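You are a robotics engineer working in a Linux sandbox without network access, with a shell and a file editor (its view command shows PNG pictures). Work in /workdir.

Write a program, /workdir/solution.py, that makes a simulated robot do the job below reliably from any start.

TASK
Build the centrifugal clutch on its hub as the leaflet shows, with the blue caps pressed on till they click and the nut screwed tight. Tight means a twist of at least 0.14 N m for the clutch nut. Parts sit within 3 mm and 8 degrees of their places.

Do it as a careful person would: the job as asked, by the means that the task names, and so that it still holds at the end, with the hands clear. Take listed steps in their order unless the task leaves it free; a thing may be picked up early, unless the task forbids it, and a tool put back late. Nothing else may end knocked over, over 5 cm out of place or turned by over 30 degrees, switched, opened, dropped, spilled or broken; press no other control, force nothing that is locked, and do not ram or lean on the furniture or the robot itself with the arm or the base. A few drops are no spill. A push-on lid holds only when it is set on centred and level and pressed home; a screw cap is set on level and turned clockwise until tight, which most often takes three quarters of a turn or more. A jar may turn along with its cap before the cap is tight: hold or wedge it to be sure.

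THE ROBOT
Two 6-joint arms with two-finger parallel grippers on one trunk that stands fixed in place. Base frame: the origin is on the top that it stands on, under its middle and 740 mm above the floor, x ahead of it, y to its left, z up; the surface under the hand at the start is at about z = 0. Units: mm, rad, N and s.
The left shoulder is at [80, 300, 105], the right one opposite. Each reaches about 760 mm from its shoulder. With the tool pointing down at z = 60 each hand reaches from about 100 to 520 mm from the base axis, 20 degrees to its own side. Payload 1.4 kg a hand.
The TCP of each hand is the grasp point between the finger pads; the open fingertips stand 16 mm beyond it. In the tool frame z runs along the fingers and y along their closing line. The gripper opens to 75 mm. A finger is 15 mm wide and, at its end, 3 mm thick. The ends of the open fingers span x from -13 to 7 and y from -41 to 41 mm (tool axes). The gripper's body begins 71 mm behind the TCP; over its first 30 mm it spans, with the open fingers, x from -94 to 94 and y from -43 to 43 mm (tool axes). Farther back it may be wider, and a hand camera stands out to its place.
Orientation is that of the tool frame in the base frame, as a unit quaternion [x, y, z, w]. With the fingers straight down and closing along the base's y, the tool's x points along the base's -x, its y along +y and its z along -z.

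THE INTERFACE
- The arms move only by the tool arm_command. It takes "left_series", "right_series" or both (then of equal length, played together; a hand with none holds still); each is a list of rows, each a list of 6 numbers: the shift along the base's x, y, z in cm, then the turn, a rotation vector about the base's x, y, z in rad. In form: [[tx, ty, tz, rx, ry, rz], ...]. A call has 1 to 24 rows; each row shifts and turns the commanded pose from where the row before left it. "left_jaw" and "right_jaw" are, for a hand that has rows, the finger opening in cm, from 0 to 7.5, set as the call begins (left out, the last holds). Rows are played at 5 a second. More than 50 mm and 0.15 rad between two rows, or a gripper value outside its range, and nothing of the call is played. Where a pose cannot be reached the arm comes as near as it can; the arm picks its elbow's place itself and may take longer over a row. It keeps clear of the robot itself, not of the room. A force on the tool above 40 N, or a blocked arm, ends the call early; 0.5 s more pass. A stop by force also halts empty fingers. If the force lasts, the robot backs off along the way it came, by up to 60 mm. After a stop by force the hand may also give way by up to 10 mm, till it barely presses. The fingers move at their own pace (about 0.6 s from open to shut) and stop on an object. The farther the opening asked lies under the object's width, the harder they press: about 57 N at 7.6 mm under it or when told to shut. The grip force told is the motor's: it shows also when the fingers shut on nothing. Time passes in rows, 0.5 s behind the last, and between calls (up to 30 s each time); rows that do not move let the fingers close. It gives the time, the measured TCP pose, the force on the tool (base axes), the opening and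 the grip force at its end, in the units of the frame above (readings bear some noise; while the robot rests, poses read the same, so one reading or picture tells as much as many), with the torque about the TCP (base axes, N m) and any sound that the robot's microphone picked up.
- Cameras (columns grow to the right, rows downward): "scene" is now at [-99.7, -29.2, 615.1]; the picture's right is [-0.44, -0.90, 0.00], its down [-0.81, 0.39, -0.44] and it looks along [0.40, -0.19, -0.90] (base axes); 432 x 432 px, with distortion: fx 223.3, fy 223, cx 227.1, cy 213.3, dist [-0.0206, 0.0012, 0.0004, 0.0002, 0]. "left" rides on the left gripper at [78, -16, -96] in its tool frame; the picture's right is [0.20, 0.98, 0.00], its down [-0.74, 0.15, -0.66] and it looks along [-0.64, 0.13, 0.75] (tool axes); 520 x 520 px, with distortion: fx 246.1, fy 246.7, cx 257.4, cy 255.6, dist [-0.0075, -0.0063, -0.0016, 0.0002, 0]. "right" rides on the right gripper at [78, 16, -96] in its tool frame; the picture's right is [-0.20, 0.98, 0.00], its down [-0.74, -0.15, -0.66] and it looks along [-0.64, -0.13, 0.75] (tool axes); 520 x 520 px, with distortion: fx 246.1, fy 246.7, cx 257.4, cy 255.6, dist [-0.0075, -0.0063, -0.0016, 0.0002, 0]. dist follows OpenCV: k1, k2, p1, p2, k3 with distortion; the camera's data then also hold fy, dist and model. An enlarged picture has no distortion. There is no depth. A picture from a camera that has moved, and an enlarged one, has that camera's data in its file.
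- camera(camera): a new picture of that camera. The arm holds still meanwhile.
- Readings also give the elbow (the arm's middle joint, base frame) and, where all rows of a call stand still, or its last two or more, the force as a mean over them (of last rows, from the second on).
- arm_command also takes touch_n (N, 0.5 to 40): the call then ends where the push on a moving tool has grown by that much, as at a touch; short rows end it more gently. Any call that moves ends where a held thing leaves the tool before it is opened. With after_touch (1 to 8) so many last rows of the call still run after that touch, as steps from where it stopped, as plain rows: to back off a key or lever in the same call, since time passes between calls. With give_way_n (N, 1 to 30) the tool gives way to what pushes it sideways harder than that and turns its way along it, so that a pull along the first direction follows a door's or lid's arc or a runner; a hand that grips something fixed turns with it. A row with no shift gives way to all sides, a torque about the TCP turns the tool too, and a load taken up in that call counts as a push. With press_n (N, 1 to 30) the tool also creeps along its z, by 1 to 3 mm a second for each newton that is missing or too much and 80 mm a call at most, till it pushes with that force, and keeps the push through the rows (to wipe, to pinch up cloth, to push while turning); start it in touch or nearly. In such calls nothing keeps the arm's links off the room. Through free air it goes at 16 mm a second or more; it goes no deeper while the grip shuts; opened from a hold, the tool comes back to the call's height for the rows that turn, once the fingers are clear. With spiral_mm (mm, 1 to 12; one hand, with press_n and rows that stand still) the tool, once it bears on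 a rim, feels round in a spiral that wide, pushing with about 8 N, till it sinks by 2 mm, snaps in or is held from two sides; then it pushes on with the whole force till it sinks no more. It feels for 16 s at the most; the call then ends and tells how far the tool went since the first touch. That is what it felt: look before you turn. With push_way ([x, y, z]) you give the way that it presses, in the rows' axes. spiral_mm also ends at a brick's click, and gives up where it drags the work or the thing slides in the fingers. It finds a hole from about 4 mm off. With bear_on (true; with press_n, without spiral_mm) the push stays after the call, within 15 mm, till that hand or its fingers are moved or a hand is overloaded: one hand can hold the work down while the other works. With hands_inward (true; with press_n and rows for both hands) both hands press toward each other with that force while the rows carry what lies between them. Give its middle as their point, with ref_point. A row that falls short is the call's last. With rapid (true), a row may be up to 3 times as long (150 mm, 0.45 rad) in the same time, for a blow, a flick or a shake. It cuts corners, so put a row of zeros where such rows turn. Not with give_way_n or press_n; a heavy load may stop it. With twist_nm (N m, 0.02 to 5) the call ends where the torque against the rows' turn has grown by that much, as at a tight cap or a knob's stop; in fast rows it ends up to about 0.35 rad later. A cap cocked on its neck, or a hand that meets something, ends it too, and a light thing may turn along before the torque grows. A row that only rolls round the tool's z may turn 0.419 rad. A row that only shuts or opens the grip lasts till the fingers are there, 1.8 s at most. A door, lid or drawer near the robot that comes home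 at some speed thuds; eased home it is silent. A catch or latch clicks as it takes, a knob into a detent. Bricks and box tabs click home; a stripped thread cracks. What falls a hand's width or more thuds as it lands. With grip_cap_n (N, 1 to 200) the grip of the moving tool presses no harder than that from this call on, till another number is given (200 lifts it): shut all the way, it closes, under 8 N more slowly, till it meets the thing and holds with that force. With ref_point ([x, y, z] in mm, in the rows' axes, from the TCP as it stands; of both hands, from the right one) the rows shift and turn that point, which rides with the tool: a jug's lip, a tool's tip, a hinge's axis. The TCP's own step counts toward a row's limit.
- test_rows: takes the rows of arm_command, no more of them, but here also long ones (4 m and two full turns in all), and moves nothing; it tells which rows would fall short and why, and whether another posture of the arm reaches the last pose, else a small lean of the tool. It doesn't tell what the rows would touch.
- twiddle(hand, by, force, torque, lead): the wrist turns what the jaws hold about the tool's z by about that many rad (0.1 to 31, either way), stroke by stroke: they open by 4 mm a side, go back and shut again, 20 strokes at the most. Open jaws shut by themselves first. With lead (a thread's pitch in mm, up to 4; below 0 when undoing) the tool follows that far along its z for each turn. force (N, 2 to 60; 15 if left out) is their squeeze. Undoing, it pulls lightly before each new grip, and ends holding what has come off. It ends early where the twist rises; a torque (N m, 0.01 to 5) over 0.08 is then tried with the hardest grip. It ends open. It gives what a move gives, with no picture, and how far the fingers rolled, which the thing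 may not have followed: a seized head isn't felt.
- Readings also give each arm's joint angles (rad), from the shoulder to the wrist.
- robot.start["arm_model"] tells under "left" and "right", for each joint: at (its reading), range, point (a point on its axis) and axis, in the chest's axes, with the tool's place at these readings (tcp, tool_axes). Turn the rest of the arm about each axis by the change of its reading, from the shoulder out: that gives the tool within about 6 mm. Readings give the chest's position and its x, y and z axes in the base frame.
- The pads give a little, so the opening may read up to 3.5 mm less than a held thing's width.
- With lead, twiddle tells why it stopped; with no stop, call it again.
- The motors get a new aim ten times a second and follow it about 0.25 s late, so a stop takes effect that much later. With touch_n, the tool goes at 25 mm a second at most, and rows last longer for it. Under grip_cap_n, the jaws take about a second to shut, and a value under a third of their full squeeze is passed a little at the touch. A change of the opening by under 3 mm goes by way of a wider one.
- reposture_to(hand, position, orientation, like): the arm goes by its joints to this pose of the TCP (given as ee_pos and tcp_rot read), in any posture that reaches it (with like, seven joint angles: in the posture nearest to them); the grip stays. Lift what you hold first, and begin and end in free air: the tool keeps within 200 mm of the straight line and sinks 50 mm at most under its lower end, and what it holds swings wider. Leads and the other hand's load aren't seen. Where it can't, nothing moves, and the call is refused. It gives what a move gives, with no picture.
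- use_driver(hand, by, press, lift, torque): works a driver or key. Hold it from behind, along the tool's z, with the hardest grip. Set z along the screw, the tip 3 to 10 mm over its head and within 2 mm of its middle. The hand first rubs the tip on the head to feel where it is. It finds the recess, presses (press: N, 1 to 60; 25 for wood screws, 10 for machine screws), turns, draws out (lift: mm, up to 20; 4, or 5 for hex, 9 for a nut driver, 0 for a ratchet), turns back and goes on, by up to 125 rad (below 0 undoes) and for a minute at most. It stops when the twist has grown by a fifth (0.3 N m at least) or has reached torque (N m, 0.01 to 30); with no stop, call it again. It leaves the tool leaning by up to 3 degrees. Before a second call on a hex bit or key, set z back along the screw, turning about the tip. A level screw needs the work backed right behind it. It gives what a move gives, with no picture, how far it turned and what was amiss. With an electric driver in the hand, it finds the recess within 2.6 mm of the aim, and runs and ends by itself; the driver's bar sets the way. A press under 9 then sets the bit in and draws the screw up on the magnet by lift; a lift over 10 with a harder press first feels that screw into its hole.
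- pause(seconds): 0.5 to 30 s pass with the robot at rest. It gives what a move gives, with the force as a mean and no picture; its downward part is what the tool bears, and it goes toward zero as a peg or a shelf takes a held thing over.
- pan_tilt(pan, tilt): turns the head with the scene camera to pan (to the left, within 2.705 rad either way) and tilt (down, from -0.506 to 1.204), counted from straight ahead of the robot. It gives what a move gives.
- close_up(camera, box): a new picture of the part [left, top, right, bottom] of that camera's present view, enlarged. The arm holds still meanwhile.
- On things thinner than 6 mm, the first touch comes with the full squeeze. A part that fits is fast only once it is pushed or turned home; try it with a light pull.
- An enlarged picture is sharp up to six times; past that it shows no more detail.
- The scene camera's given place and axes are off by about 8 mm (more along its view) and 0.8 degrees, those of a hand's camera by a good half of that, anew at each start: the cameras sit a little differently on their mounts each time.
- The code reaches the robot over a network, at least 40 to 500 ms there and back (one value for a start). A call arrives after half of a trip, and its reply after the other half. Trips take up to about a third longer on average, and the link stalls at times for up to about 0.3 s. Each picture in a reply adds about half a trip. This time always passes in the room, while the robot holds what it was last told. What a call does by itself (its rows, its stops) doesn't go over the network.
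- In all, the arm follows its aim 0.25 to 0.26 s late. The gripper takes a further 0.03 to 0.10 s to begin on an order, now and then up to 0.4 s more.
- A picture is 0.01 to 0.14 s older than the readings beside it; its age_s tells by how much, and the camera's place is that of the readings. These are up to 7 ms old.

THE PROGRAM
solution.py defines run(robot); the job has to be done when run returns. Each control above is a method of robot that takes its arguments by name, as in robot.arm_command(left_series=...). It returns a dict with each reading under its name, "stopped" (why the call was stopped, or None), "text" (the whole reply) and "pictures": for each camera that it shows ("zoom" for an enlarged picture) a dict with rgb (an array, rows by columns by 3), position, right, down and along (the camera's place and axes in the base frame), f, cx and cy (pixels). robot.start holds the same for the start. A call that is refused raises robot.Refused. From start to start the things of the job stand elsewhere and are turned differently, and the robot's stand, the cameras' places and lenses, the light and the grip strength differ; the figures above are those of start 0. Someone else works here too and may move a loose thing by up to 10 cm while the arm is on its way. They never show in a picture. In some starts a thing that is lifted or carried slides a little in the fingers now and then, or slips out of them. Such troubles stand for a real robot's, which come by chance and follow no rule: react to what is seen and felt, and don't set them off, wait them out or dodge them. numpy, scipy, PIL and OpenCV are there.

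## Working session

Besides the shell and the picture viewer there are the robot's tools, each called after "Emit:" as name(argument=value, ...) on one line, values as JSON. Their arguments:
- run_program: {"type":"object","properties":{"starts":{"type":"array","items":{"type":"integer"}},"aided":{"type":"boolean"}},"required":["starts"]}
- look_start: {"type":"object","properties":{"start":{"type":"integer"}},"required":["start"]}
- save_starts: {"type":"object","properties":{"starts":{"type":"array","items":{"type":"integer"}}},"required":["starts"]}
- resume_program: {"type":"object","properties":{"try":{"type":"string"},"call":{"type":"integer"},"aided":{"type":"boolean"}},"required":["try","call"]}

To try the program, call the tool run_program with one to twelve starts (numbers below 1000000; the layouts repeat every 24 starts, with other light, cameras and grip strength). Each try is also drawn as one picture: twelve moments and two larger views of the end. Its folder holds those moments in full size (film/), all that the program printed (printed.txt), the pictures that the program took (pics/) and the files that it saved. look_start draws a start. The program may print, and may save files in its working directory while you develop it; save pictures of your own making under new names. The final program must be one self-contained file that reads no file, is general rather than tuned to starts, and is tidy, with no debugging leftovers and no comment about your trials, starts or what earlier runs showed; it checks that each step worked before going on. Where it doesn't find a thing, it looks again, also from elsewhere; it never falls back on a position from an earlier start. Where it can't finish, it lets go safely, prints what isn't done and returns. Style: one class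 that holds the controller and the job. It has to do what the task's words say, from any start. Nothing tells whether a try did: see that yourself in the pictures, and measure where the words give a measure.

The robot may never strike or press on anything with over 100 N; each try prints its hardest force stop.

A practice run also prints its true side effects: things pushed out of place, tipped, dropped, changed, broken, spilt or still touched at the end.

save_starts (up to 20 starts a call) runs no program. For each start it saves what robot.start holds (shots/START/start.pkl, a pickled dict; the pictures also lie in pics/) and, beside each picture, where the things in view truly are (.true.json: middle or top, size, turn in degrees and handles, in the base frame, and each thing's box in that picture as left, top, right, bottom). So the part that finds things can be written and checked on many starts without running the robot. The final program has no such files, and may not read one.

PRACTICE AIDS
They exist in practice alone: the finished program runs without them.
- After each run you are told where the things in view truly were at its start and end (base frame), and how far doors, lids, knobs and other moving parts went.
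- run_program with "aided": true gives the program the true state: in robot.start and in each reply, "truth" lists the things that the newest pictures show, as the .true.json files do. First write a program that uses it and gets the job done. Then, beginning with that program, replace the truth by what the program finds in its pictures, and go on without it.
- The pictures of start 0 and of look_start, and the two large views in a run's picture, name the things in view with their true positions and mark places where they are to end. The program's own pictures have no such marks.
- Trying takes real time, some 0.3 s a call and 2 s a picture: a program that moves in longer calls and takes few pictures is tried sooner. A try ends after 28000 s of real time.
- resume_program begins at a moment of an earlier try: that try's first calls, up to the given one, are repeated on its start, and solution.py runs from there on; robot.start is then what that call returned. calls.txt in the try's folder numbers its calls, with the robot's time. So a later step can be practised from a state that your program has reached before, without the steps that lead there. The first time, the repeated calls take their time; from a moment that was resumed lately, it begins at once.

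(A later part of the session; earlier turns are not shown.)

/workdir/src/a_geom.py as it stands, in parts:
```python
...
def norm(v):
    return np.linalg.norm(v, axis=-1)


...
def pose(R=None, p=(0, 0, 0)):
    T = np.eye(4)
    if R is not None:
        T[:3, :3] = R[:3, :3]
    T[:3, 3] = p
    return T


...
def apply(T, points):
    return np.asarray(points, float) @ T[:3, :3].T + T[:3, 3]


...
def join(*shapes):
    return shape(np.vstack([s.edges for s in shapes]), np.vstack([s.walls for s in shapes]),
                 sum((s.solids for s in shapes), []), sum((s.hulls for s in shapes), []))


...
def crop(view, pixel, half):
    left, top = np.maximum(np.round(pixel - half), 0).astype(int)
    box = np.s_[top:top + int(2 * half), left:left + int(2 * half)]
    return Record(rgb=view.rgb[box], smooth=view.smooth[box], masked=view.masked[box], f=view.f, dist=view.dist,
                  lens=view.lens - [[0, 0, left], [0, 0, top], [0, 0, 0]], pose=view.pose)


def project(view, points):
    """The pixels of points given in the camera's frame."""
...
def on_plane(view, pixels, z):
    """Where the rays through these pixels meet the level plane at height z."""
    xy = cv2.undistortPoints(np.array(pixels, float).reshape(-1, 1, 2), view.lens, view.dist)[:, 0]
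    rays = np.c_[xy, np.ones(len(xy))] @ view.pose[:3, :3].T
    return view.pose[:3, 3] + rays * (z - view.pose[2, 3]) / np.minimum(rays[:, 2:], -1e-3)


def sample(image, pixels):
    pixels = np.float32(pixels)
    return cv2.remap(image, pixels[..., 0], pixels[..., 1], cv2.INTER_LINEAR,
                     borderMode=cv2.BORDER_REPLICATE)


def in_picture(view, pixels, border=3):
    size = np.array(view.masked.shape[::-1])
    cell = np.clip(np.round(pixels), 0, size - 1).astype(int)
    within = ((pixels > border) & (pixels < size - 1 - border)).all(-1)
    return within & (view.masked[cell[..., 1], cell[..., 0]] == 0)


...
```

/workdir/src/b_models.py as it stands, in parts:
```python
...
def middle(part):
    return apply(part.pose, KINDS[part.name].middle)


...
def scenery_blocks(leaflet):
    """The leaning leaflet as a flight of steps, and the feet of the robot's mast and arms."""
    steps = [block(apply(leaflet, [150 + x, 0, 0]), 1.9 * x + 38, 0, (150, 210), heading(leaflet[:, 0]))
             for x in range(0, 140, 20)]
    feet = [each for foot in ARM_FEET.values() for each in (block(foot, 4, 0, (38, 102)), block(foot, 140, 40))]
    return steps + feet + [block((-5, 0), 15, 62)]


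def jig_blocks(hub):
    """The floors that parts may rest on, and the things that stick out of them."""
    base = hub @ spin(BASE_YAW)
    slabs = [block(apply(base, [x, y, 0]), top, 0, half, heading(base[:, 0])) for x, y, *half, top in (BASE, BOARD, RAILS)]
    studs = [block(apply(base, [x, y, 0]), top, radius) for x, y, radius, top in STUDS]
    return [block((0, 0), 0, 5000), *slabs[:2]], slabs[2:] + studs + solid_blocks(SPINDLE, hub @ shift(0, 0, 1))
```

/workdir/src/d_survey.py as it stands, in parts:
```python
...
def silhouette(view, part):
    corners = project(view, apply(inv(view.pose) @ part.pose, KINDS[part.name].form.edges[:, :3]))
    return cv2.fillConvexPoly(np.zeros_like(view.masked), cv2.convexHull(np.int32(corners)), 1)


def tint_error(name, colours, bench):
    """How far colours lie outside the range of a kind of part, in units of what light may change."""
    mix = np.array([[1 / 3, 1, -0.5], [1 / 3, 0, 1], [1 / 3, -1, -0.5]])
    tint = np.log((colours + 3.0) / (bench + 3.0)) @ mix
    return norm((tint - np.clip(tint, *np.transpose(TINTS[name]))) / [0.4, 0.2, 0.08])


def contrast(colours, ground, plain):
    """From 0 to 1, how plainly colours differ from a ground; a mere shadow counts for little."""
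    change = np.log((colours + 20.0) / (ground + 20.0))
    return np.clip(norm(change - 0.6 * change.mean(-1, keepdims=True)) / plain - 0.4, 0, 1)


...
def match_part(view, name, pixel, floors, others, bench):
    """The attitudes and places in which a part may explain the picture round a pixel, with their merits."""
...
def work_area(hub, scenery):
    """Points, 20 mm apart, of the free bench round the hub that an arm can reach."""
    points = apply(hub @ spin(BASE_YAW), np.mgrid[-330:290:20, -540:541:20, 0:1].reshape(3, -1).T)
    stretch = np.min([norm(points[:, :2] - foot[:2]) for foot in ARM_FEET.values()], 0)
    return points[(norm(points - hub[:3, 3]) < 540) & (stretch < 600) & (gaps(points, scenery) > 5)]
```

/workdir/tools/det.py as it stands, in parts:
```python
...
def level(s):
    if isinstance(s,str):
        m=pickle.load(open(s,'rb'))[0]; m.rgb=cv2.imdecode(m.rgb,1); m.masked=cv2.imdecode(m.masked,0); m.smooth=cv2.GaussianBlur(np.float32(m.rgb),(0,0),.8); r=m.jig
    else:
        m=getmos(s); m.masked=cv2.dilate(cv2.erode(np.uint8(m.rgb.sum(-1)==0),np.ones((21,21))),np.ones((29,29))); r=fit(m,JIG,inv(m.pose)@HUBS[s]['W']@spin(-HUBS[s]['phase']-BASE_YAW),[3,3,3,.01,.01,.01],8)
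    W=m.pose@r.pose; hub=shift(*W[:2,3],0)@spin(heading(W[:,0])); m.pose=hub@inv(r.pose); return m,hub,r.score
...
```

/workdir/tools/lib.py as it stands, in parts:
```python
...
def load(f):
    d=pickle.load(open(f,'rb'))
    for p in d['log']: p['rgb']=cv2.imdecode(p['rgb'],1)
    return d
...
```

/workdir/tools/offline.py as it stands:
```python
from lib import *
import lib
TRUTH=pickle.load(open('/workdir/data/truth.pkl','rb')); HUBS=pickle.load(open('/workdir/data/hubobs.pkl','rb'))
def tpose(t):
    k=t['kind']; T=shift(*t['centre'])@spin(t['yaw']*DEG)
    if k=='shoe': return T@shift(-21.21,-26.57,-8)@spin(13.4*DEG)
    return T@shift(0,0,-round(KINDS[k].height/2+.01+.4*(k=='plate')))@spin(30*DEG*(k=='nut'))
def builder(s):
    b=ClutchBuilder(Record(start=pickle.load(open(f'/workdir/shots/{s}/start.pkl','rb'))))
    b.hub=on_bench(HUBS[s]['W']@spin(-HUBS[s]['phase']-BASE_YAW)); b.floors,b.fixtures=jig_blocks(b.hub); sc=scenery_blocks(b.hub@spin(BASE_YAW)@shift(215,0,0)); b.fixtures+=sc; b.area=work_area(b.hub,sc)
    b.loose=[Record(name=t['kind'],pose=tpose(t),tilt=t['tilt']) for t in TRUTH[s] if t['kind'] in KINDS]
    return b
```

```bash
        return [(SPINDLE, self.hub)] + [(KINDS[part.name].form, part.pose) for part in self.fitted]''',
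'''    def built(self, without=None):
        return [(SPINDLE, self.hub)] + [(KINDS[part.name].form, part.pose) for part in self.fitted if part is not without]''',
'if found and found.score < 0.65:','if found.score < 0.65:','if not found or found.score < 0.45:','if found.score < 0.45:',
('    # ------------------------------------------------------------ planning',None),'''    def look_at(self, arm, point):
        """Bring a hand to where its camera sees a point from as near as is safe."""
        eye = inv(arm.mount)[:3, 3]
        poses = np.array([shift(*point) @ turn @ pose(leaning(lean * DEG)) @ shift(*-eye - far * GAZE)
                          for far in (220, 270, 330, 400, 480) for lean in range(-20, 51, 10) for turn in turns_of(18)])
        rays = riding(poses, eye[None]) - point
        blocks = self.floors + self.blocks()
        costs = self.pose_costs(arm, poses, self.opening(arm), 10) + norm(rays[:, 0]) / 100
        costs += 9 * (clearance(poses, hand_balls(self.opening(arm)), blocks) < 35)
        costs += 3 * (gaps(point + rays * np.linspace(0.1, 1, 16)[:, None], blocks).min(1) < 0)
        self.rest(but=arm)
        self.travel(arm, poses[costs.argmin()])

    def take_over(self, arm):
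        """Make room for an arm, and let it learn its error from the hub if it has not yet."""
        self.rest(but=arm)
        if not arm.knows_hub:
            self.look_at(arm, apply(self.hub, DISC_TOP * Z))
            self.sight_hub(arm)

    def nearest_arm(self, point):
        return min(self.arms, key=lambda arm: norm(arm.foot - point))

    # ------------------------------------------------------------ finding the jig and the parts

    def whole_view(self, camera):
        return make_view(self.robot.camera(camera=camera)["pictures"][camera])

    def tiled_view(self, camera, points, stride):
        """A sharp picture of these points, put together from close-ups so many pixels apart."""
        whole = self.whole_view(camera)
        pixels = project(whole, apply(inv(whole.pose), points))
        pixels = pixels[in_picture(whole, pixels)]
        if not len(pixels):
            raise RuntimeError(f"the {camera} camera does not see the bench")
        corners = np.unique((pixels - pixels.min(0)) // stride, axis=0) * stride + pixels.min(0)
        return stitch(whole, [self.enlarge(camera, whole, corner + [[-3], [stride + 3]]) for corner in corners])

    def find_hub(self):
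        """Turn the head to the hub, and learn from the jig how the head's camera truly stands over the bench."""
        self.rest()
        for pan in (0, -0.6, 0.6, -1.2, 1.2):
            self.robot.pan_tilt(pan=pan, tilt=HEAD_TILT)
            near = red_middle(self.whole_view("scene"))
            if near is None:
                continue
            self.robot.pan_tilt(pan=float(heading(near + 400 * X)), tilt=HEAD_TILT)
            around = np.mgrid[-360:361:30, -360:361:30, 0:1].reshape(3, -1).T
            view = self.tiled_view("scene", near + around[norm(around) < 360], 100)
            found = find_jig(view, near)
            trace(view, "jig", JIG, found, found.pose)
            if found.score > 0.5:
                self.hub = on_bench(view.pose @ found.pose)
                self.head = view.pose = self.hub @ inv(found.pose)
                scenery = scenery_blocks(find_leaflet(view, self.hub))
                self.area = work_area(self.hub, scenery)
                self.floors, self.fixtures = jig_blocks(self.hub)
                self.fixtures += scenery
                return True
        raise RuntimeError("the hub is nowhere to be seen")

    def bench_views(self):
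        """The head's view of the work area, and then the hands' views of what is hidden from the head."""
        self.rest()
        view = self.tiled_view("scene", self.area, 66)
        view.pose = self.head
        yield view
        screens = [arm.foot for arm in self.arms] + [apply(self.hub, 50 * Z)]
        screens += [middle(part) + 25 * Z for part in self.loose if part.name == "drum"]
        eye = self.head[:3, 3]
        shadows = [eye + (screen - eye) * eye[2] / (eye[2] - screen[2] - 50) for screen in screens]
        for point in sorted(shadows[:2], key=lambda point: norm(point - self.hub[:3, 3]))[:1] + shadows[2:] + shadows[:2]:
            near = self.area[norm(self.area - point) < 170]
            if len(near) > 20:
                arm = self.nearest_arm(point)
                self.take_over(arm)
                self.look_at(arm, point)
                view = self.tiled_view(arm.side, near, 170)
                view.pose = self.tool(arm) @ inv(arm.mount)
                for hull in self.hand(arm)[0].hulls:
                    cv2.fillConvexPoly(view.masked, cv2.convexHull(np.int32(project(view, apply(arm.mount, hull)))), 1)
                yield view

    def free_seats(self, name):
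        taken = [part.seat for part in self.fitted if part.name == name]
        return [seat for seat in range(len(STEPS[name].seats)) if seat not in taken]

    def survey(self, names):
        """Look for the loose parts of these kinds, from ever new places till all are found."""
        wanted = {name: len(self.free_seats(name)) for name in names}
        self.loose = known = [part for part in self.loose if part.name not in names]
        on_hub = solid_blocks(SPINDLE, self.hub) + [each for part in self.fitted for each in part_blocks(part)]
        floors = self.floors + [each for each in on_hub if each[3] >= 14 and self.mishaps]
        found = []
        for view in self.bench_views():
            for part in self.fitted:
                if part.name in names:
                    view.masked |= silhouette(view, part)
            for part in find_parts(view, wanted, self.area, floors, self.built()):
                part.merit -= 0.15 * sum(norm(middle(part) - place) < 8 for place in self.mirages)
                part.merit -= 0.25 * any(overlap(part, other) for other in known)
                found.append(part)
            found = apart(found)
            likeliest = [part for name in names for part in [each for each in found if each.name == name][:wanted[name]]]
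            self.loose = known + likeliest
            show(view, found, likeliest)
            if sum(part.merit > 0.57 for part in likeliest) == sum(wanted.values()):
                break
        return True

    # ------------------------------------------------------------ planning

    def pose_costs(self, arm, poses, opening, rise, without=None):
        """How awkward each tool pose is: near a joint's limit, there or rise higher, near things or
        the robot itself, with the camera's view blocked, or like one in which something went wrong."""
        joints = joints_to_reach(arm, poses)
        spare = np.minimum(slack(joints), slack(joints_to_reach(arm, shift(0, 0, rise) @ poses)))
        costs = np.where((spare > 0.015) & (poses[..., 2, 2] < -0.6), 2 * np.exp(-np.abs(spare) / 0.05), np.inf)
        costs += 0.05 * joints[..., 5] ** 2
        fair = np.isfinite(costs)
        if fair.any():
            poses, balls, blocks = poses[fair], hand_balls(opening), self.blocks(without)
            sightline = np.c_[np.linspace(BETWEEN_TIPS, inv(arm.mount)[:3, 3], 14)[2:], np.full(12, 6)]
            costs[fair] += (crowding(clearance(poses, balls, blocks) / 2)
                            + crowding((clearance(poses, balls, self.floors) + 2) / 0.7)
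                            + crowding(np.minimum(*(body_gap(arm, shift(0, 0, up) @ poses, opening) for up in (0, 40))) / 8)
                            + np.clip(1 - clearance(poses, sightline, blocks) / 5, 0, 1.5)
                            + sum(2 * np.exp(-(norm((poses - T)[:, :2, 3]) / 25) ** 2 - (norm((poses - T)[:, :3, 0]) / 0.5) ** 2)
                                  for T in self.mishaps))
        return costs

    def plan(self, arm, part, places, rise):
        """For each of these places, the best way for an arm to take a part and set it there."""
        sort = KINDS[part.name]
        grasps = upright_grasps(part.name) if upright(part) else righting_grasps(part)
        taking = self.pose_costs(arm, part.pose @ grasps.turns @ grasps.taking[:, None], sort.width + 11, 15, part)
        costs = np.tile(taking.min(1, initial=np.inf) + grasps.costs, (len(places), 1))
        fair = np.isfinite(costs[0])
        puts = np.array(places)[:, None, None] @ sort.turns @ grasps.putting[fair, None]
        costs[:, fair] += self.pose_costs(arm, puts, sort.width + 4, rise, part).min(-1)
        return [Record(cost=costs[index, k], arm=arm, part=part, index=index, place=places[index],
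                       turn=grasps.turns[taking[k].argmin()], taking=grasps.taking[k], putting=grasps.putting[k])
                for index, k in enumerate(costs.argmin(1)) if np.isfinite(costs[index, k])]

    def plan_fitting(self, parts):
        """The best way to put one of these parts of a kind on a free seat."""
        name, step = parts[0].name, STEPS[parts[0].name]
        seats = [self.hub @ step.seats[seat] for seat in self.free_seats(name)]
        arms = [arm for arm in self.arms if name != "nut" or len(self.stroke(arm)) > 24] or self.arms
        return cheapest(plan for arm in arms for part in parts if upright(part)
                        for plan in self.plan(arm, part, seats, step.entries[0] + 4 - seats[0][2, 3]))

    def plan_relay(self, parts):
        """The best way to stand one of these parts on the bench where it is easy to take and fit."""
        places = self.free_places(parts[0].name)
        onward = [min(self.plan_fitting([Record(name=parts[0].name, pose=place)]).cost, 50) for place in places]
        plans = [plan for arm in self.arms for part in parts for plan in self.plan(arm, part, places, 15)]
        for plan in plans:
            plan.cost += onward[plan.index] + 1.5 + 2 * self.relays
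        return cheapest(plans)

    def free_places(self, name):
        """Places on the bare bench, with room round them, that both hands reach."""
        sort = KINDS[name]
        spots = np.mgrid[140:400:20, -200:201:20, 0:1].reshape(3, -1).T
        room = gaps(spots, self.floors[1:] + self.blocks()) - sort.span
        merit = np.minimum(room, 50) - np.maximum(np.max([norm((spots - arm.foot)[:, :2]) for arm in self.arms], 0) - 360, 0) / 4
        first = spots[merit.argmax()]
        second = spots[np.where(norm(spots - first) > 50, merit, -999).argmax()]
        return [shift(*spot) @ turn @ shift(*-sort.foot) for spot in (first, second)
                for turn in turns_of(8)[:max(8 // len(sort.turns), 1)]]

    def stroke(self, arm):
        """The nut's seat in turns 5 degrees apart, as far round clockwise as an arm can follow."""
        seats = self.hub @ STEPS["nut"].seats[0] @ np.r_[turns_of(72), turns_of(72)][::-1]
        nut = next((part for part in self.fitted if part.name == "nut"), None)
        costs = self.pose_costs(arm, seats @ upright_grasps("nut").taking, 32, 15, nut)
        return max(np.split(seats, np.nonzero(costs > 7)[0]), key=len)[2:-3]

    def best_turn(self, arm, place, grasp, rise):
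        """Of the turns in which the held part suits a place, the easiest for the arm."""
        sort = KINDS[arm.part.name]
        places = place @ sort.turns
        return places[self.pose_costs(arm, places @ grasp, sort.width + 4, rise, arm.part).argmin()]

    # ------------------------------------------------------------ handling parts

    def check_grip(self, arm):
        if abs(self.opening(arm) + 1 - KINDS[arm.part.name].width) > 4:
            raise RuntimeError(f"the {arm.part.name} is not between the fingers")

    def pick(self, plan):
        """Take a part up. Returns False if from near by it turns out to lie so that it needs a new plan."""
        arm, part, sort = plan.arm, plan.part, KINDS[plan.part.name]
        self.take_over(arm)
        grasp, wide = plan.turn @ plan.taking, sort.width + 11
        planned = part.pose @ grasp
        above = max(each[2] for each in part_blocks(part)) - apply(planned, BETWEEN_TIPS)[2]
        self.travel(arm, raised(arm, planned, planned[2, 3] + above + 28), jaw=wide if self.opening(arm) > wide else None)
        if not self.sight_part(arm, part, 3, any_turn=True):
            self.mirages.append(middle(part))
            raise RuntimeError(f"the {part.name} is not where it was seen")
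        target = part.pose @ grasp
        if norm(rotvec(inv(planned) @ target)) > 12 * DEG:
            return False
        self.glide(arm, [joints_to_reach(arm, raised(arm, target, target[2, 3] + above + 5))], jaw=wide)
        if not self.sight_part(arm, part, 1):
            raise RuntimeError(f"the {part.name} is lost from sight")
        target = part.pose @ grasp
        self.glide(arm, [joints_to_reach(arm, target)])
        self.settle(arm, BETWEEN_TIPS, apply(target, BETWEEN_TIPS), 0.9, 3)
        note("pick", part.name, step_of(inv(target) @ self.tool(arm)))
        if norm((self.tool(arm) - target)[:3, 3]) > 4:
            raise RuntimeError(f"the fingers do not get round the {part.name}")
        arm.part, arm.grasp = part, plan.taking
        self.play(arm, [shift(0, 0, -2 * (part.name == "washer")) @ arm.aim], jaw=0, grip_cap_n=sort.force)
        note("grip", self.opening(arm), self.reading[arm.side + "_grip_force"])
        try:
            self.check_grip(arm)
            self.slide(arm, 14 * Z, 7)
            self.sight_load(arm)
        except RuntimeError:
            self.glide(arm, [joints_to_reach(arm, target)])
            self.let_go(arm, wide)
            raise
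        return True

    def let_go(self, arm, opening):
        """Take the load off the fingers, open them and draw them up."""
        arm.part = None
        self.play(arm, sweep(arm.foot, joints_for(arm.foot, arm.aim), arm.joints))
        self.play(arm, [arm.aim] * 2, jaw=max(opening, self.opening(arm) + 4), grip_cap_n=200)
        self.rise(arm, 6, 14, 30)

    def load_foot(self, arm):
        """The middle of the held part's foot, in the tool frame."""
        return apply(inv(arm.grasp), KINDS[arm.part.name].foot)

    def lower_to(self, arm, height, beyond, within):
        """Lower the held part to a height; where it catches, ease it round under a light push."""
        point = self.load_foot(arm)
        self.slide(arm, (height - beyond - apply(true_tool(arm, arm.aim, arm.error), point)[2]) * Z, 5)
        for radius in (2.5, 5, None):
            note("lowered", height, apply(self.tool(arm), point)[2], self.reading[arm.side + "_ft_force"], self.opening(arm))
            self.check_grip(arm)
            if apply(self.tool(arm), point)[2] < height + within:
                return True
            if radius:
                circle = [shift(*polar(radius, angle), 0) @ arm.aim for angle in np.arange(12) * np.pi / 4]
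                self.play(arm, circle + [arm.aim])
        return False

    def hover(self, arm, seat, height):
        """Hold the part level and right above its seat, with its foot at a height."""
        above = shift(0, 0, height - seat[2, 3]) @ seat
        for _ in range(3):
            T = above @ arm.grasp
            self.glide(arm, [joints_to_reach(arm, raised(arm, T, z)) for z in np.linspace(self.tool(arm)[2, 3], T[2, 3], 3)])
            self.sight_load(arm)
            self.sight_hub(arm)
            askew = norm(rotvec(inv(above @ arm.grasp) @ self.tool(arm)))
            if askew < DEG:
                break
        if askew > 4 * DEG:
            raise RuntimeError(f"the {arm.side} arm cannot hold the {arm.part.name} level over its seat")
        self.settle(arm, self.load_foot(arm), apply(above, KINDS[arm.part.name].foot), 0.6)
        note("settled", step_of(inv(above) @ self.tool(arm) @ inv(arm.grasp)))

    def set_down(self, arm, place, grasp):
        """Stand the held part on the bench, with the hand as it is in that grasp."""
        target = self.best_turn(arm, place, grasp, 15) @ grasp
        arm.part.pose = place
        self.travel(arm, shift(0, 0, 18) @ target)
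        self.slide(arm, -22 * Z, 6)
        self.let_go(arm, KINDS[arm.part.name].width + 11)

    def put_on(self, plan):
        """Lower the held part onto its seat, let it go and see how it sits."""
        arm, part, step = plan.arm, plan.part, STEPS[plan.part.name]
        height, nut = plan.place[2, 3], part.name == "nut"
        seat = self.stroke(arm)[0] if nut else self.best_turn(arm, plan.place, arm.grasp, step.entries[0] + 4 - height)
        high = shift(0, 0, SHAFT_TOP + 14 - height) @ seat @ arm.grasp
        self.travel(arm, raised(arm, high, high[2, 3]))
        if KINDS[part.name].span > 30:
            self.sight_load(arm)
        self.check_grip(arm)
        self.sight_hub(arm)
        self.heard = ""
        for _ in range(3):
            self.hover(arm, seat, step.entries[0] + 2.5)
            if self.start_thread(arm) if nut else all(self.lower_to(arm, entry - 4, 6, 0.5) for entry in step.entries):
                break
        else:
            raise RuntimeError(f"the {part.name} does not go on")
        if not nut:
            self.lower_to(arm, height + step.short, 7, 3)
        self.let_go(arm, KINDS[part.name].width + 5)
        self.loose = [each for each in self.loose if each is not part]
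        self.sight_hub(arm)
        if not self.inspect(arm, part.name, self.free_seats(part.name)[plan.index]):
            raise RuntimeError(f"the {part.name} is not on its seat")

    def inspect(self, arm, name, seat):
        """Look for a part on a seat. It counts as fitted if it sits right, and else as still loose."""
        right = Record(name=name, pose=self.hub @ STEPS[name].seats[seat], seat=seat, clicked=self.clicked())
        leeway = STEPS[name].short * (name == "nut")
        part = Record(name=name, pose=shift(0, 0, leeway) @ right.pose)
        if not self.sight_part(arm, part, 2.5, any_turn=name != "plate"):
            return False
        off = middle(part) - middle(right)
        note("INSPECT", name, off, angle_between(part.pose[:3, 2], Z) / DEG)
        if norm(off[:2]) < 3 and off[2] < 4 + leeway and part.pose[2, 2] > np.cos(7 * DEG):
            right.pose = part.pose if name == "nut" else right.pose
            self.fitted.append(right)
        else:
            self.loose.append(part)
        return True

    # ------------------------------------------------------------ the caps and the nut

    def clicked(self):
        """Whether a cap was heard to snap on, and not to pop off again."""
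        return max(self.heard.rfind("snap"), self.heard.rfind("click")) > self.heard.rfind("pop")

    def press_cap(self, cap):
        """Press a cap with the shut fingertips till it clicks."""
        arm = self.nearest_arm(cap.pose[:3, 3])
        self.take_over(arm)
        targets = cap.pose @ turns_of(ROUND) @ leaning(0, (KINDS["cap"].height + 5) * Z)
        target = targets[self.pose_costs(arm, targets, 3, 15, cap).argmin()]
        self.travel(arm, shift(0, 0, 6) @ target, jaw=3)
        self.sight_hub(arm)
        self.glide(arm, [joints_to_reach(arm, target)])
        self.settle(arm, BETWEEN_TIPS, apply(target, BETWEEN_TIPS), 1)
        self.heard, idle = "", self.reading[arm.side + "_ft_force"][2]
        for _ in range(10):
            self.slide(arm, -7 * Z, 3)
            note("pressed", step_of(inv(target) @ self.tool(arm)), self.reading[arm.side + "_ft_force"])
            if self.clicked() or abs(self.reading[arm.side + "_ft_force"][2] - idle) > 25:
                break
        self.rise(arm, 0, 10, 20)
        cap.clicked = self.clicked()
        if not cap.clicked:
            raise RuntimeError("a cap has not clicked")
        return True

    def turn_nut(self, arm, seats, height, **options):
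        """Lead the fingers through these turns of the nut, with its foot at a height."""
        joints = joints_to_reach(arm, shift(0, 0, height - seats[0][2, 3]) @ seats @ arm.grasp)
        return self.play(arm, [tool_at(arm.foot, each) for each in np.clip(joints, *JOINT_RANGE)], **options)

    def start_thread(self, arm):
        """Set the nut on the shaft, give it a first turn, and try with a light pull whether it has caught."""
        stroke = self.stroke(arm)
        stroke = stroke[norm((stroke @ arm.grasp - self.tool(arm))[:, :3, 0]).argmin():]
        top = stroke[0][2, 3] + STEPS["nut"].short
        self.lower_to(arm, top, 4, 1.5)
        if self.turn_nut(arm, stroke, top - 4, twist_nm=0.3):
            self.slide(arm, 12 * Z, 6)
            note("pulled", apply(self.tool(arm), self.load_foot(arm))[2], self.reading[arm.side + "_ft_force"])
            if apply(self.tool(arm), self.load_foot(arm))[2] < top + 3.5:
                return True
        done = norm((stroke @ arm.grasp - self.tool(arm))[:, :3, 0]).argmin()
        self.turn_nut(arm, stroke[done::-1], top + 6)
        return False

    def tighten(self, nut):
        """Run the nut down stroke by stroke till it stands firm against the wrist."""
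        arm = max(self.arms, key=lambda arm: len(self.stroke(arm)) - 3 * arm.resting)
        self.take_over(arm)
        stroke, arm.grasp = self.stroke(arm), upright_grasps("nut").taking[0]
        self.travel(arm, raised(arm, stroke[0] @ arm.grasp, SHAFT_TOP + 42))
        self.play(arm, [arm.aim], jaw=32, grip_cap_n=200)
        self.sight_hub(arm)
        self.glide(arm, [joints_to_reach(arm, raised(arm, stroke[0] @ arm.grasp, nut.pose[2, 3] + up)) for up in (36, 28, 21)])
        at, limit, idle = 0, 0.25, 0.05
        for _ in range(30):
            self.sight_part(arm, nut, 1, any_turn=True)
            height = np.clip(nut.pose[2, 3], stroke[0][2, 3], stroke[0][2, 3] + 8) - PITCH / 2
            start = np.abs(wrap(heading(stroke[:12, :2, 0].T) - heading(nut.pose[:, 0]), np.pi / 3)).argmin()
            back = np.linspace(at, start, abs(at - start) // 4 + 2).round().astype(int)
            self.turn_nut(arm, stroke[[*back[1:], start]], height, rapid=True)
            self.play(arm, [arm.aim], jaw=0)
            if abs(self.opening(arm) - KINDS["nut"].width) > 4:
                raise RuntimeError("the nut is not between the fingers")
            tight = False
            if self.turn_nut(arm, stroke[start + 1:], height, twist_nm=limit):
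                idle = self.reading[arm.side + "_torque"][2]
            else:
                self.play(arm, [self.hub @ spin(-turn * DEG) @ inv(self.hub) @ arm.aim for turn in (3.5, 7, 7, 7)])
                tight, limit = self.reading[arm.side + "_torque"][2] - idle > TIGHT, min(limit + 0.03, 0.4)
            note("stroke", start, nut.pose[2, 3], self.opening(arm), idle, self.reading[arm.side + "_torque"][2], self.reading[arm.side + "_ft_force"])
            nut.pose = pose(self.tool(arm) @ inv(arm.grasp), apply(self.hub, height * Z))
            if tight:
                self.let_go(arm, 32)
                return True
            self.play(arm, [arm.aim], jaw=32)
            at = norm((stroke - nut.pose)[:, :3, 0]).argmin()
        raise RuntimeError("the nut does not get tight")

    # ------------------------------------------------------------ the whole job

    def clear_hands(self):
        """Set down what a hand still holds, and open fingers that are shut on something."""
        for arm in self.arms:
            if arm.part and self.opening(arm) > 3:
                self.set_down(arm, min(self.free_places(arm.part.name), key=lambda place: self.pose_costs(
                    arm, place @ KINDS[arm.part.name].turns @ arm.grasp, self.opening(arm), 15).min()), arm.grasp)
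            elif not arm.resting:
                self.let_go(arm, 20)

    def insist(self, action, *arguments, tries):
        """Repeat an action till it has worked. After a mishap, clear the hands and trust nothing seen before."""
        for _ in range(tries):
            try:
                if self.unsure:
                    self.clear_hands()
                if action(*arguments):
                    self.mishaps, self.relays, self.unsure = [], 0, False
                    return True
            except (RuntimeError, self.robot.Refused) as trouble:
                print(f"Trying again: {trouble}.")
                note("TROUBLE", trouble)
                self.mishaps += [self.tool(arm) for arm in self.arms if not arm.resting]
                self.unsure = True
        return False

    def fit_one(self, name, left):
        """Do the next thing that it takes to fit a part of this kind. Returns whether only so many seats are left."""
        if self.unsure or not any(part.name == name for part in self.loose):
            self.survey([name])
            if sum(part.name == name and part.merit > 0.57 for part in self.loose) < len(self.free_seats(name)) and self.mishaps:
                arm = self.nearest_arm(self.hub[:3, 3])
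                self.look_at(arm, apply(self.hub, DISC_TOP * Z))
                self.sight_hub(arm)
                for seat in self.free_seats(name):
                    self.inspect(arm, name, seat)
            self.unsure = False
        parts = [part for part in self.loose if part.name == name]
        if len(self.free_seats(name)) > left:
            if not parts:
                raise RuntimeError(f"no {name} is to be seen")
            direct = self.plan_fitting(parts)
            plan = direct if direct.cost < 2.5 else cheapest([direct, self.plan_relay(parts)])
            note("PLAN", name, direct.cost, plan.cost)
            if plan.cost == np.inf:
                raise RuntimeError(f"no hand can take a {name}")
            if self.pick(plan):
                if plan is direct:
                    self.put_on(plan)
                else:
                    self.relays += upright(plan.part)
                    self.set_down(plan.arm, plan.place, plan.arm.grasp if upright(plan.part) else plan.putting)
                    self.survey([name])
        return len(self.free_seats(name)) <= left

    def build(self):
        """Follow the leaflet. Returns what is not done."""
        if self.hub is None:
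            for arm in self.arms:
                self.find_fingers(arm)
            if not (self.insist(self.find_hub, tries=2) and self.insist(self.survey, list(STEPS), tries=3)):
                return ["the hub or its parts were not found, so nothing is built"]
        undone = []
        for name, step in STEPS.items():
            for left in reversed(range(len(step.seats))):
                if len(self.free_seats(name)) <= left:
                    continue
                checkpoint(self)
                if not self.insist(self.fit_one, name, left, tries=12):
                    return undone + [f"{each}: {len(self.free_seats(each))} not fitted" for each in STEPS if self.free_seats(each)]
            for part in self.fitted:
                if name == part.name == "cap" and not (part.clicked or self.insist(self.press_cap, part, tries=3)):
                    undone.append("a cap was pressed but not heard to click")
        checkpoint(self)
        if not self.insist(self.tighten, self.fitted[-1], tries=4):
            undone.append("the nut is not tight")
        return undone

    def withdraw(self):
        self.rest()
        return True


def run(robot):
    builder = ClutchBuilder(robot)
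    undone = builder.build()
    builder.insist(builder.withdraw, tries=4)
    print("Not done: " + "; ".join(undone) + "." if undone else "The clutch is built.")
''')
edit('src/b_models.py','''def solid_blocks(''','''def upright(part):
    return part.pose[2, 2] > 0.75


def solid_blocks(''','''def scenery_blocks(''','''def crowding(room):
    """A cost that fades with room and has no end below -1."""
    return np.where(room > -1, 4 * np.exp(-np.maximum(room, -1)), np.inf)


def cheapest(plans):
    return min(plans, key=lambda plan: plan.cost, default=Record(cost=np.inf))


def scenery_blocks(''','''BETWEEN_TIPS = np.array([-1.1, 0, 15.75])
''','''BETWEEN_TIPS = np.array([-1.1, 0, 15.75])
GAZE = np.array([-0.37, 0, 0.93])  # a direction in which the hand's camera sees past the fingers
''')
edit('src/e_job.py','''class ClutchBuilder:''','''HEAD_TILT = 1.1
TIGHT = 0.3  # N m: twice what the nut needs, as the torque is only reckoned from the motors


class ClutchBuilder:''')
edit('tools/harness.py','lib.note,lib.trace,lib.checkpoint=note,trace,checkpoint','''def show(view,found,likeliest):
    im=draw(view,[(KINDS[p.name].form,inv(view.pose)@p.pose) for p in likeliest][:0])
    for p in found:
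        u=project(view,apply(inv(view.pose),middle(p))).astype(int); ok=any(p is q for q in likeliest)
        cv2.putText(im,'%s %.2f'%(p.name,p.merit),(int(u[0])+12,int(u[1])-10),0,.7,(0,255,0) if ok else (0,0,255),2); cv2.circle(im,(int(u[0]),int(u[1])),3,(255,255,0),-1)
    cv2.imwrite('t%04d.jpg'%S.calls,im,[1,80])
    pickle.dump(Record(**{**view.__dict__,'smooth':None,'masked':None,'rgb':cv2.imencode('.jpg',view.rgb,[1,96,cv2.IMWRITE_JPEG_SAMPLING_FACTOR,cv2.IMWRITE_JPEG_SAMPLING_FACTOR_444])[1]}),open('sv%d.pkl'%S.calls,'wb'))
    note('SURVEY',len(likeliest),' '.join('%s%s %.2f%s'%('' if any(p is q for q in likeliest) else '~',p.name,p.merit,'' if upright(p) else 'T') for p in found if (p.merit<.66 and any(p is q for q in likeliest)) or (p.merit>.5 and not any(p is q for q in likeliest)) or (not upright(p) and any(p is q for q in likeliest))))
lib.note,lib.trace,lib.checkpoint,lib.show=note,trace,checkpoint,show''',
"'times; it has' not in l and l.strip()]","'times; it has' not in l and l.strip() not in ('','taken')]",
"def go(f):",'''def full(robot,resume=None):
    b=make(robot,resume)
    def f():
        undone=b.build(); b.insist(b.withdraw,tries=4); note('UNDONE',str(undone))
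        v=b.enlarge('scene',b.whole_view('scene'),project(b.whole_view('scene'),apply(inv(b.head)@b.hub,[[0,0,60]]))); cv2.imwrite('end.jpg',v.rgb[...,::-1])
    go(f)
def go(f):''')
edit('tools/offline.py',("    W=HUBS[s]['W']; b.hub","    b.loose="),'''    b.hub=on_bench(HUBS[s]['W']@spin(-HUBS[s]['phase']-BASE_YAW)); b.floors,b.fixtures=jig_blocks(b.hub); sc=scenery_blocks(b.hub@spin(BASE_YAW)@shift(215,0,0)); b.fixtures+=sc; b.area=work_area(b.hub,sc)
''')
edit('tools/det.py','{n:len(s) for n,s,_ in STEPS},hub,','{n:len(s.seats) for n,s in STEPS.items()},work_area(hub,scenery_blocks(find_leaflet(m,hub))),',
"    used=set()","    pickle.dump((hub,off,parts,find_leaflet(m,hub)),open('data/found%d.pkl'%s,'wb'))\n    used=set()",'p.rank>9','p.rank>19')
EOF
cat > solution.py <<'EOF'
import sys; sys.path.insert(0,'/workdir/tools')
from harness import *
def run(robot): full(robot)
EOF
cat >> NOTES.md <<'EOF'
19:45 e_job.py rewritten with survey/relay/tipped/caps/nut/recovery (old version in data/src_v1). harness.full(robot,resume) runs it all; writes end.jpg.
EOF
python3 -c "import solution"; time timeout 500 python3 tools/det.py | cut -c1-190
```

```text
1 12s bush#37, -drum411,-319  FALSE: 
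0 31s shoe 0.60(0.62 1.00) t0/0, -plate129,-520, bush#23  FALSE: bearing 0.41(0.70 0.53) t90 [-92 155]
2 21s -plate174,-496, -drum359,-447  FALSE: 
5 18s drum 0.44(0.44 0.99) t0/0, -cap360,353  FALSE: bearing 0.64(0.70 1.00) t89 [  45 -525]
3 22s -washer333,348, -cap430,354, -nut486,437, -damper139,530, -damper123,383  FALSE: nut 0.61(0.61 1.00) t90 [ 14 180]
6 10s -drum390,-397  FALSE: nut 0.44(0.59 0.66) t90 [-95 137]
8 14s washer#28, bush#40  FALSE: damper 0.53(0.61 0.78) t90 [222 457]
7 21s -drum532,-397, washer#37, plate 0.44(0.75 0.83) t0/0, bush 0.61(0.61 1.00) t90/90  FALSE: damper 0.43(0.49 0.78) t90 [ -17 -362]
9 12s washer#24, damper 0.60(0.60 1.00) t90/90  FALSE: damper 0.59(0.59 0.92) t90 [ 43 413]
10 28s -shoe421,-345, drum 0.61(0.64 0.87) t0/0, nut#23  FALSE: nut 0.49(0.56 0.79) t90 [ 58 137]
11 16s -bush396,385, -bush453,372, washer#48  FALSE: 
12 14s drum 0.49(0.49 1.00) t0/0, -washer316,240  FALSE: damper 0.45(0.49 0.82) t89 [ 97 271]
13 19s shoe#25, -drum434,-425, washer#42, bush#47  FALSE: bush 0.42(0.42 0.99) t0 [151  83]
15 17s drum 0.61(0.61 0.96) t0/0, -cap397,356  FALSE: damper 0.49(0.54 0.82) t90 [ -23 -407]
14 27s -washer267,517, nut#54, -cap139,391, -bush323,716, -damper215,689, -bush119,581  FALSE: damper 0.54(0.54 0.90) t90 [193 212]
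16 16s -drum453,-476  FALSE: damper 0.46(0.65 0.65) t90 [ 232 -239]
17 29s -shoe195,-457, washer#58, nut#22  FALSE: nut 0.47(0.63 0.67) t90 [-93 138]
18 17s -bush209,578, -cap449,442, -cap504,440  FALSE: 
20 16s shoe#29, -drum419,-356  FALSE: nut 0.42(0.42 0.99) t89 [-98 327]
19 30s shoe 0.51(0.51 1.00) t0/0, bush 0.61(0.61 1.00) t0/0, drum 0.45(0.63 1.00) t0/0, washer#48, washer 0.62(0.62 1.00) t17/18, bush 0.58(0.58 1.00) t0/0, bush 0.72(0.72 1.00) t90/0, dampe
21 20s shoe#21, -plate125,-454, drum 0.50(0.50 0.97) t0/0  FALSE: nut 0.43(0.59 0.66) t90 [-93 138]
22 11s -drum447,-447  FALSE: nut 0.45(0.59 0.68) t90 [-95 137]
46 13s   FALSE: nut 0.44(0.59 0.70) t90 [-93 138]
23 35s shoe#29, shoe 0.49(0.50 1.00) t0/0, -plate132,-459, -bearing283,240, drum 0.51(0.57 0.84) t0/0, washer 0.59(0.84 1.00) t20/21  FALSE: washer 0.60(0.60 0.94) t23 [-15 370]
47 19s -plate132,-459, bearing#52  FALSE: bearing 0.52(0.53 0.87) t90 [-26 154]
27 17s bush#47, washer#36, -damper123,383  FALSE: damper 0.46(0.46 0.98) t90 [-167  234]
24 27s shoe#34, washer 0.57(0.57 1.00) t21/27  FALSE: nut 0.43(0.57 0.67) t90 [-94 138]
real	4m32.005s
user	8m46.638s
sys	0m0.733s
```

```bash
cd /workdir && cat > tools/det4.py <<'EOF'
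from det import *
import collections
def spots(view,name,bench,v):
    sort = KINDS[name]
    scale = 4 * view.pose[2, 3] / view.f / max(sort.radius, sort.span / 2)
    small = cv2.resize(view.rgb, None, fx=scale, fy=scale, interpolation=cv2.INTER_AREA)
    c=contrast(small, cv2.medianBlur(small, 31), v[0]); 
    if v[1]: c=np.minimum(c,contrast(small,bench,v[1]))
    likeness = c * np.exp(-v[2]*tint_error(name, small, bench) ** 2)
    blobs = cv2.GaussianBlur(likeness, (0, 0), v[3]) - v[4] * cv2.GaussianBlur(likeness, (0, 0), 2.4*v[3])
    for _ in range(300):
        spot = cv2.minMaxLoc(blobs)[3]
        cv2.circle(blobs, spot, 6, -1, -1)
        yield (np.array(spot) + 0.5) / scale
V=[(.12,0,1,2.5,.8),(.12,.12,1,2.5,.8),(.12,.12,1,3.3,1),(.09,.1,.5,3.3,1),(.12,.12,.3,3.3,1),(.09,.09,1,3.3,1)]
def job(s):
    m,hub,sc=level(s); k=int(s.split('start')[1].split('/')[0]) if isinstance(s,str) else s
    hub,off,parts,leaf=pickle.load(open('data/found%d.pkl'%k,'rb')); area=work_area(hub,scenery_blocks(leaf))
    pixels = project(m, apply(inv(m.pose), area)); bench = np.median(sample(m.smooth, pixels[None, in_picture(m, pixels)])[0], 0); out=[]
    for name in sorted(KINDS, key=lambda name: -KINDS[name].span):
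        tr=[middle(Record(name=name,pose=tpose(t)))+off for t in TRUTH[k%24] if t['kind']==name]
        tr=[c for c in tr if name=='washer' or any(p.name==name and p.merit>.55 and norm((middle(p)-c)[:2])<10 for p in parts)]
        for i,v in enumerate(V):
            P=np.array(list(spots(m,name,bench,v))); P=P[in_picture(m,P)]; w=on_plane(m,P,0); P=P[[norm(area-x).min()<15 for x in w]]
            for c in tr:
                d=norm(on_plane(m,P,c[2])-c)<KINDS[name].span*.9+1; out.append((i,name,d.argmax() if d.any() else 99,k))
        for p in parts:
            if p.name==name and p.merit>SURE: m.masked|=silhouette(m,p)
    return out
if __name__=='__main__':
    R=sum(multiprocessing.Pool(2).map(job,[s for s in range(24) if s!=4]+glob.glob('runs/031*/mos.pkl'),1),[])
    for i,v in enumerate(V):
        print(v,' '.join('%s %s'%(n,','.join('%d@%d'%r for r in sorted([r[2:] for r in R if r[:2]==(i,n)],reverse=True)[:3])) for n in KINDS))
EOF
time python3 tools/det4.py
```

```text
(0.12, 0, 1, 2.5, 0.8) bush 6@2,4@2,3@7 damper 29@19,23@19,15@8 shoe 29@20,26@13,21@21 plate 0@46,0@27,0@24 cap 2@47,2@46,2@27 bearing 12@47,7@11,7@5 drum 3@17,3@10,2@8 washer 99@12,85@14,58@17 nut 99@14,23@10,22@17
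(0.12, 0.12, 1, 2.5, 0.8) bush 6@2,4@2,3@7 damper 29@19,25@19,15@8 shoe 28@20,24@13,14@15 plate 0@46,0@27,0@24 cap 2@47,2@46,2@27 bearing 15@47,3@46,3@22 drum 3@17,3@10,2@8 washer 99@12,69@14,53@19 nut 63@14,27@10,19@8
(0.12, 0.12, 1, 3.3, 1) bush 5@2,4@2,3@7 damper 32@8,24@1,23@15 shoe 56@13,55@20,35@2 plate 0@46,0@27,0@24 cap 2@47,2@46,2@27 bearing 12@46,12@22,12@16 drum 99@15,4@17,4@10 washer 99@27,99@14,99@7 nut 100@14,61@10,54@17
(0.09, 0.1, 0.5, 3.3, 1) bush 5@2,4@2,3@47 damper 41@8,22@1,12@12 shoe 60@13,59@2,49@20 plate 1@46,1@17,1@16 cap 2@47,2@46,2@27 bearing 27@22,22@16,15@46 drum 99@15,7@0,6@17 washer 117@19,107@17,99@27 nut 99@14,83@10,53@17
(0.12, 0.12, 0.3, 3.3, 1) bush 4@2,3@47,3@27 damper 31@8,20@1,11@12 shoe 57@13,53@20,53@2 plate 2@46,1@22,1@17 cap 2@47,2@46,2@27 bearing 16@46,15@22,13@16 drum 4@17,4@10,3@11 washer 124@17,99@19,99@14 nut 99@14,83@17,83@10
(0.09, 0.09, 1, 3.3, 1) bush 5@2,4@2,3@7 damper 45@8,27@1,25@19 shoe 99@20,56@13,50@2 plate 0@46,0@27,0@24 cap 2@47,2@46,2@27 bearing 21@16,20@22,18@47 drum 99@17,99@15,4@10 washer 99@27,99@12,99@7 nut 107@14,62@10,48@17
real	1m7.889s
user	2m10.317s
sys	0m0.670s
```

```bash
cd /workdir && python3 - <<'EOF'
import sys; sys.path.insert(0,'tools')
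from det import *
ims=[];L=[]
for s,name in [(12,'washer'),(14,'washer'),(19,'washer'),(17,'washer'),(14,'nut'),(10,'nut'),(19,'bush'),(3,'washer')]:
    m,hub,sc=level(s); hub,off,parts,leaf=pickle.load(open('data/found%d.pkl'%s,'rb')); area=work_area(hub,scenery_blocks(leaf))
    pixels = project(m, apply(inv(m.pose), area)); bench = np.median(sample(m.smooth, pixels[None, in_picture(m, pixels)])[0], 0)
    for t in TRUTH[s]:
        if t['kind']!=name: continue
        px=project(m,apply(inv(m.pose),t['centre']+off)); c=crop(m,px,50); ims.append(cv2.resize(c.rgb[...,::-1],(200,200)))
        p=max(match_part(m,name,px,jig_blocks(hub)[0],[],bench),key=lambda p:p.merit,default=None)
        if p: col=np.array(cv2.mean(m.rgb,silhouette(m,p))[:3]); tt=np.log((col+3)/(bench+3)); print(s,name,'%.2f %.2f %.2f'%(p.merit,p.found.score,p.ring),'| %.2f %.2f %.2f'%(tt.mean(),tt[0]-tt[2],tt[1]-tt[0]/2-tt[2]/2))
    if s==12:
        scale = 4 * m.pose[2, 3] / m.f / 14; small = cv2.resize(m.rgb, None, fx=scale, fy=scale, interpolation=cv2.INTER_AREA)
        l=contrast(small, cv2.medianBlur(small, 31), .12)* np.exp(-tint_error(name, small, bench) ** 2); L=[cv2.resize(np.uint8(np.dstack([l]*3)*255),(1000,600)),cv2.resize(m.rgb[...,::-1],(1000,600))]
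cv2.imwrite('view/m.png',np.vstack([np.hstack(ims),np.hstack(L)]))
EOF
```

```text
12 washer 0.59 0.59 1.00 | 0.18 -0.25 0.01
14 washer 0.79 0.79 1.00 | 0.33 -0.33 -0.00
19 washer 0.79 0.79 1.00 | 0.08 -0.23 -0.00
17 washer 0.82 0.82 1.00 | 0.16 -0.30 0.00
14 nut 0.87 0.87 1.00 | -0.11 -0.21 -0.01
10 nut 0.80 0.80 1.00 | 0.01 -0.22 0.01
19 bush 0.61 0.61 1.00 | -0.39 0.47 0.13
19 bush 0.58 0.58 1.00 | -0.45 0.51 0.17
19 bush 0.63 0.63 1.00 | -0.54 0.45 0.13
3 washer 0.54 0.54 1.00 | -0.02 -0.35 -0.01
```

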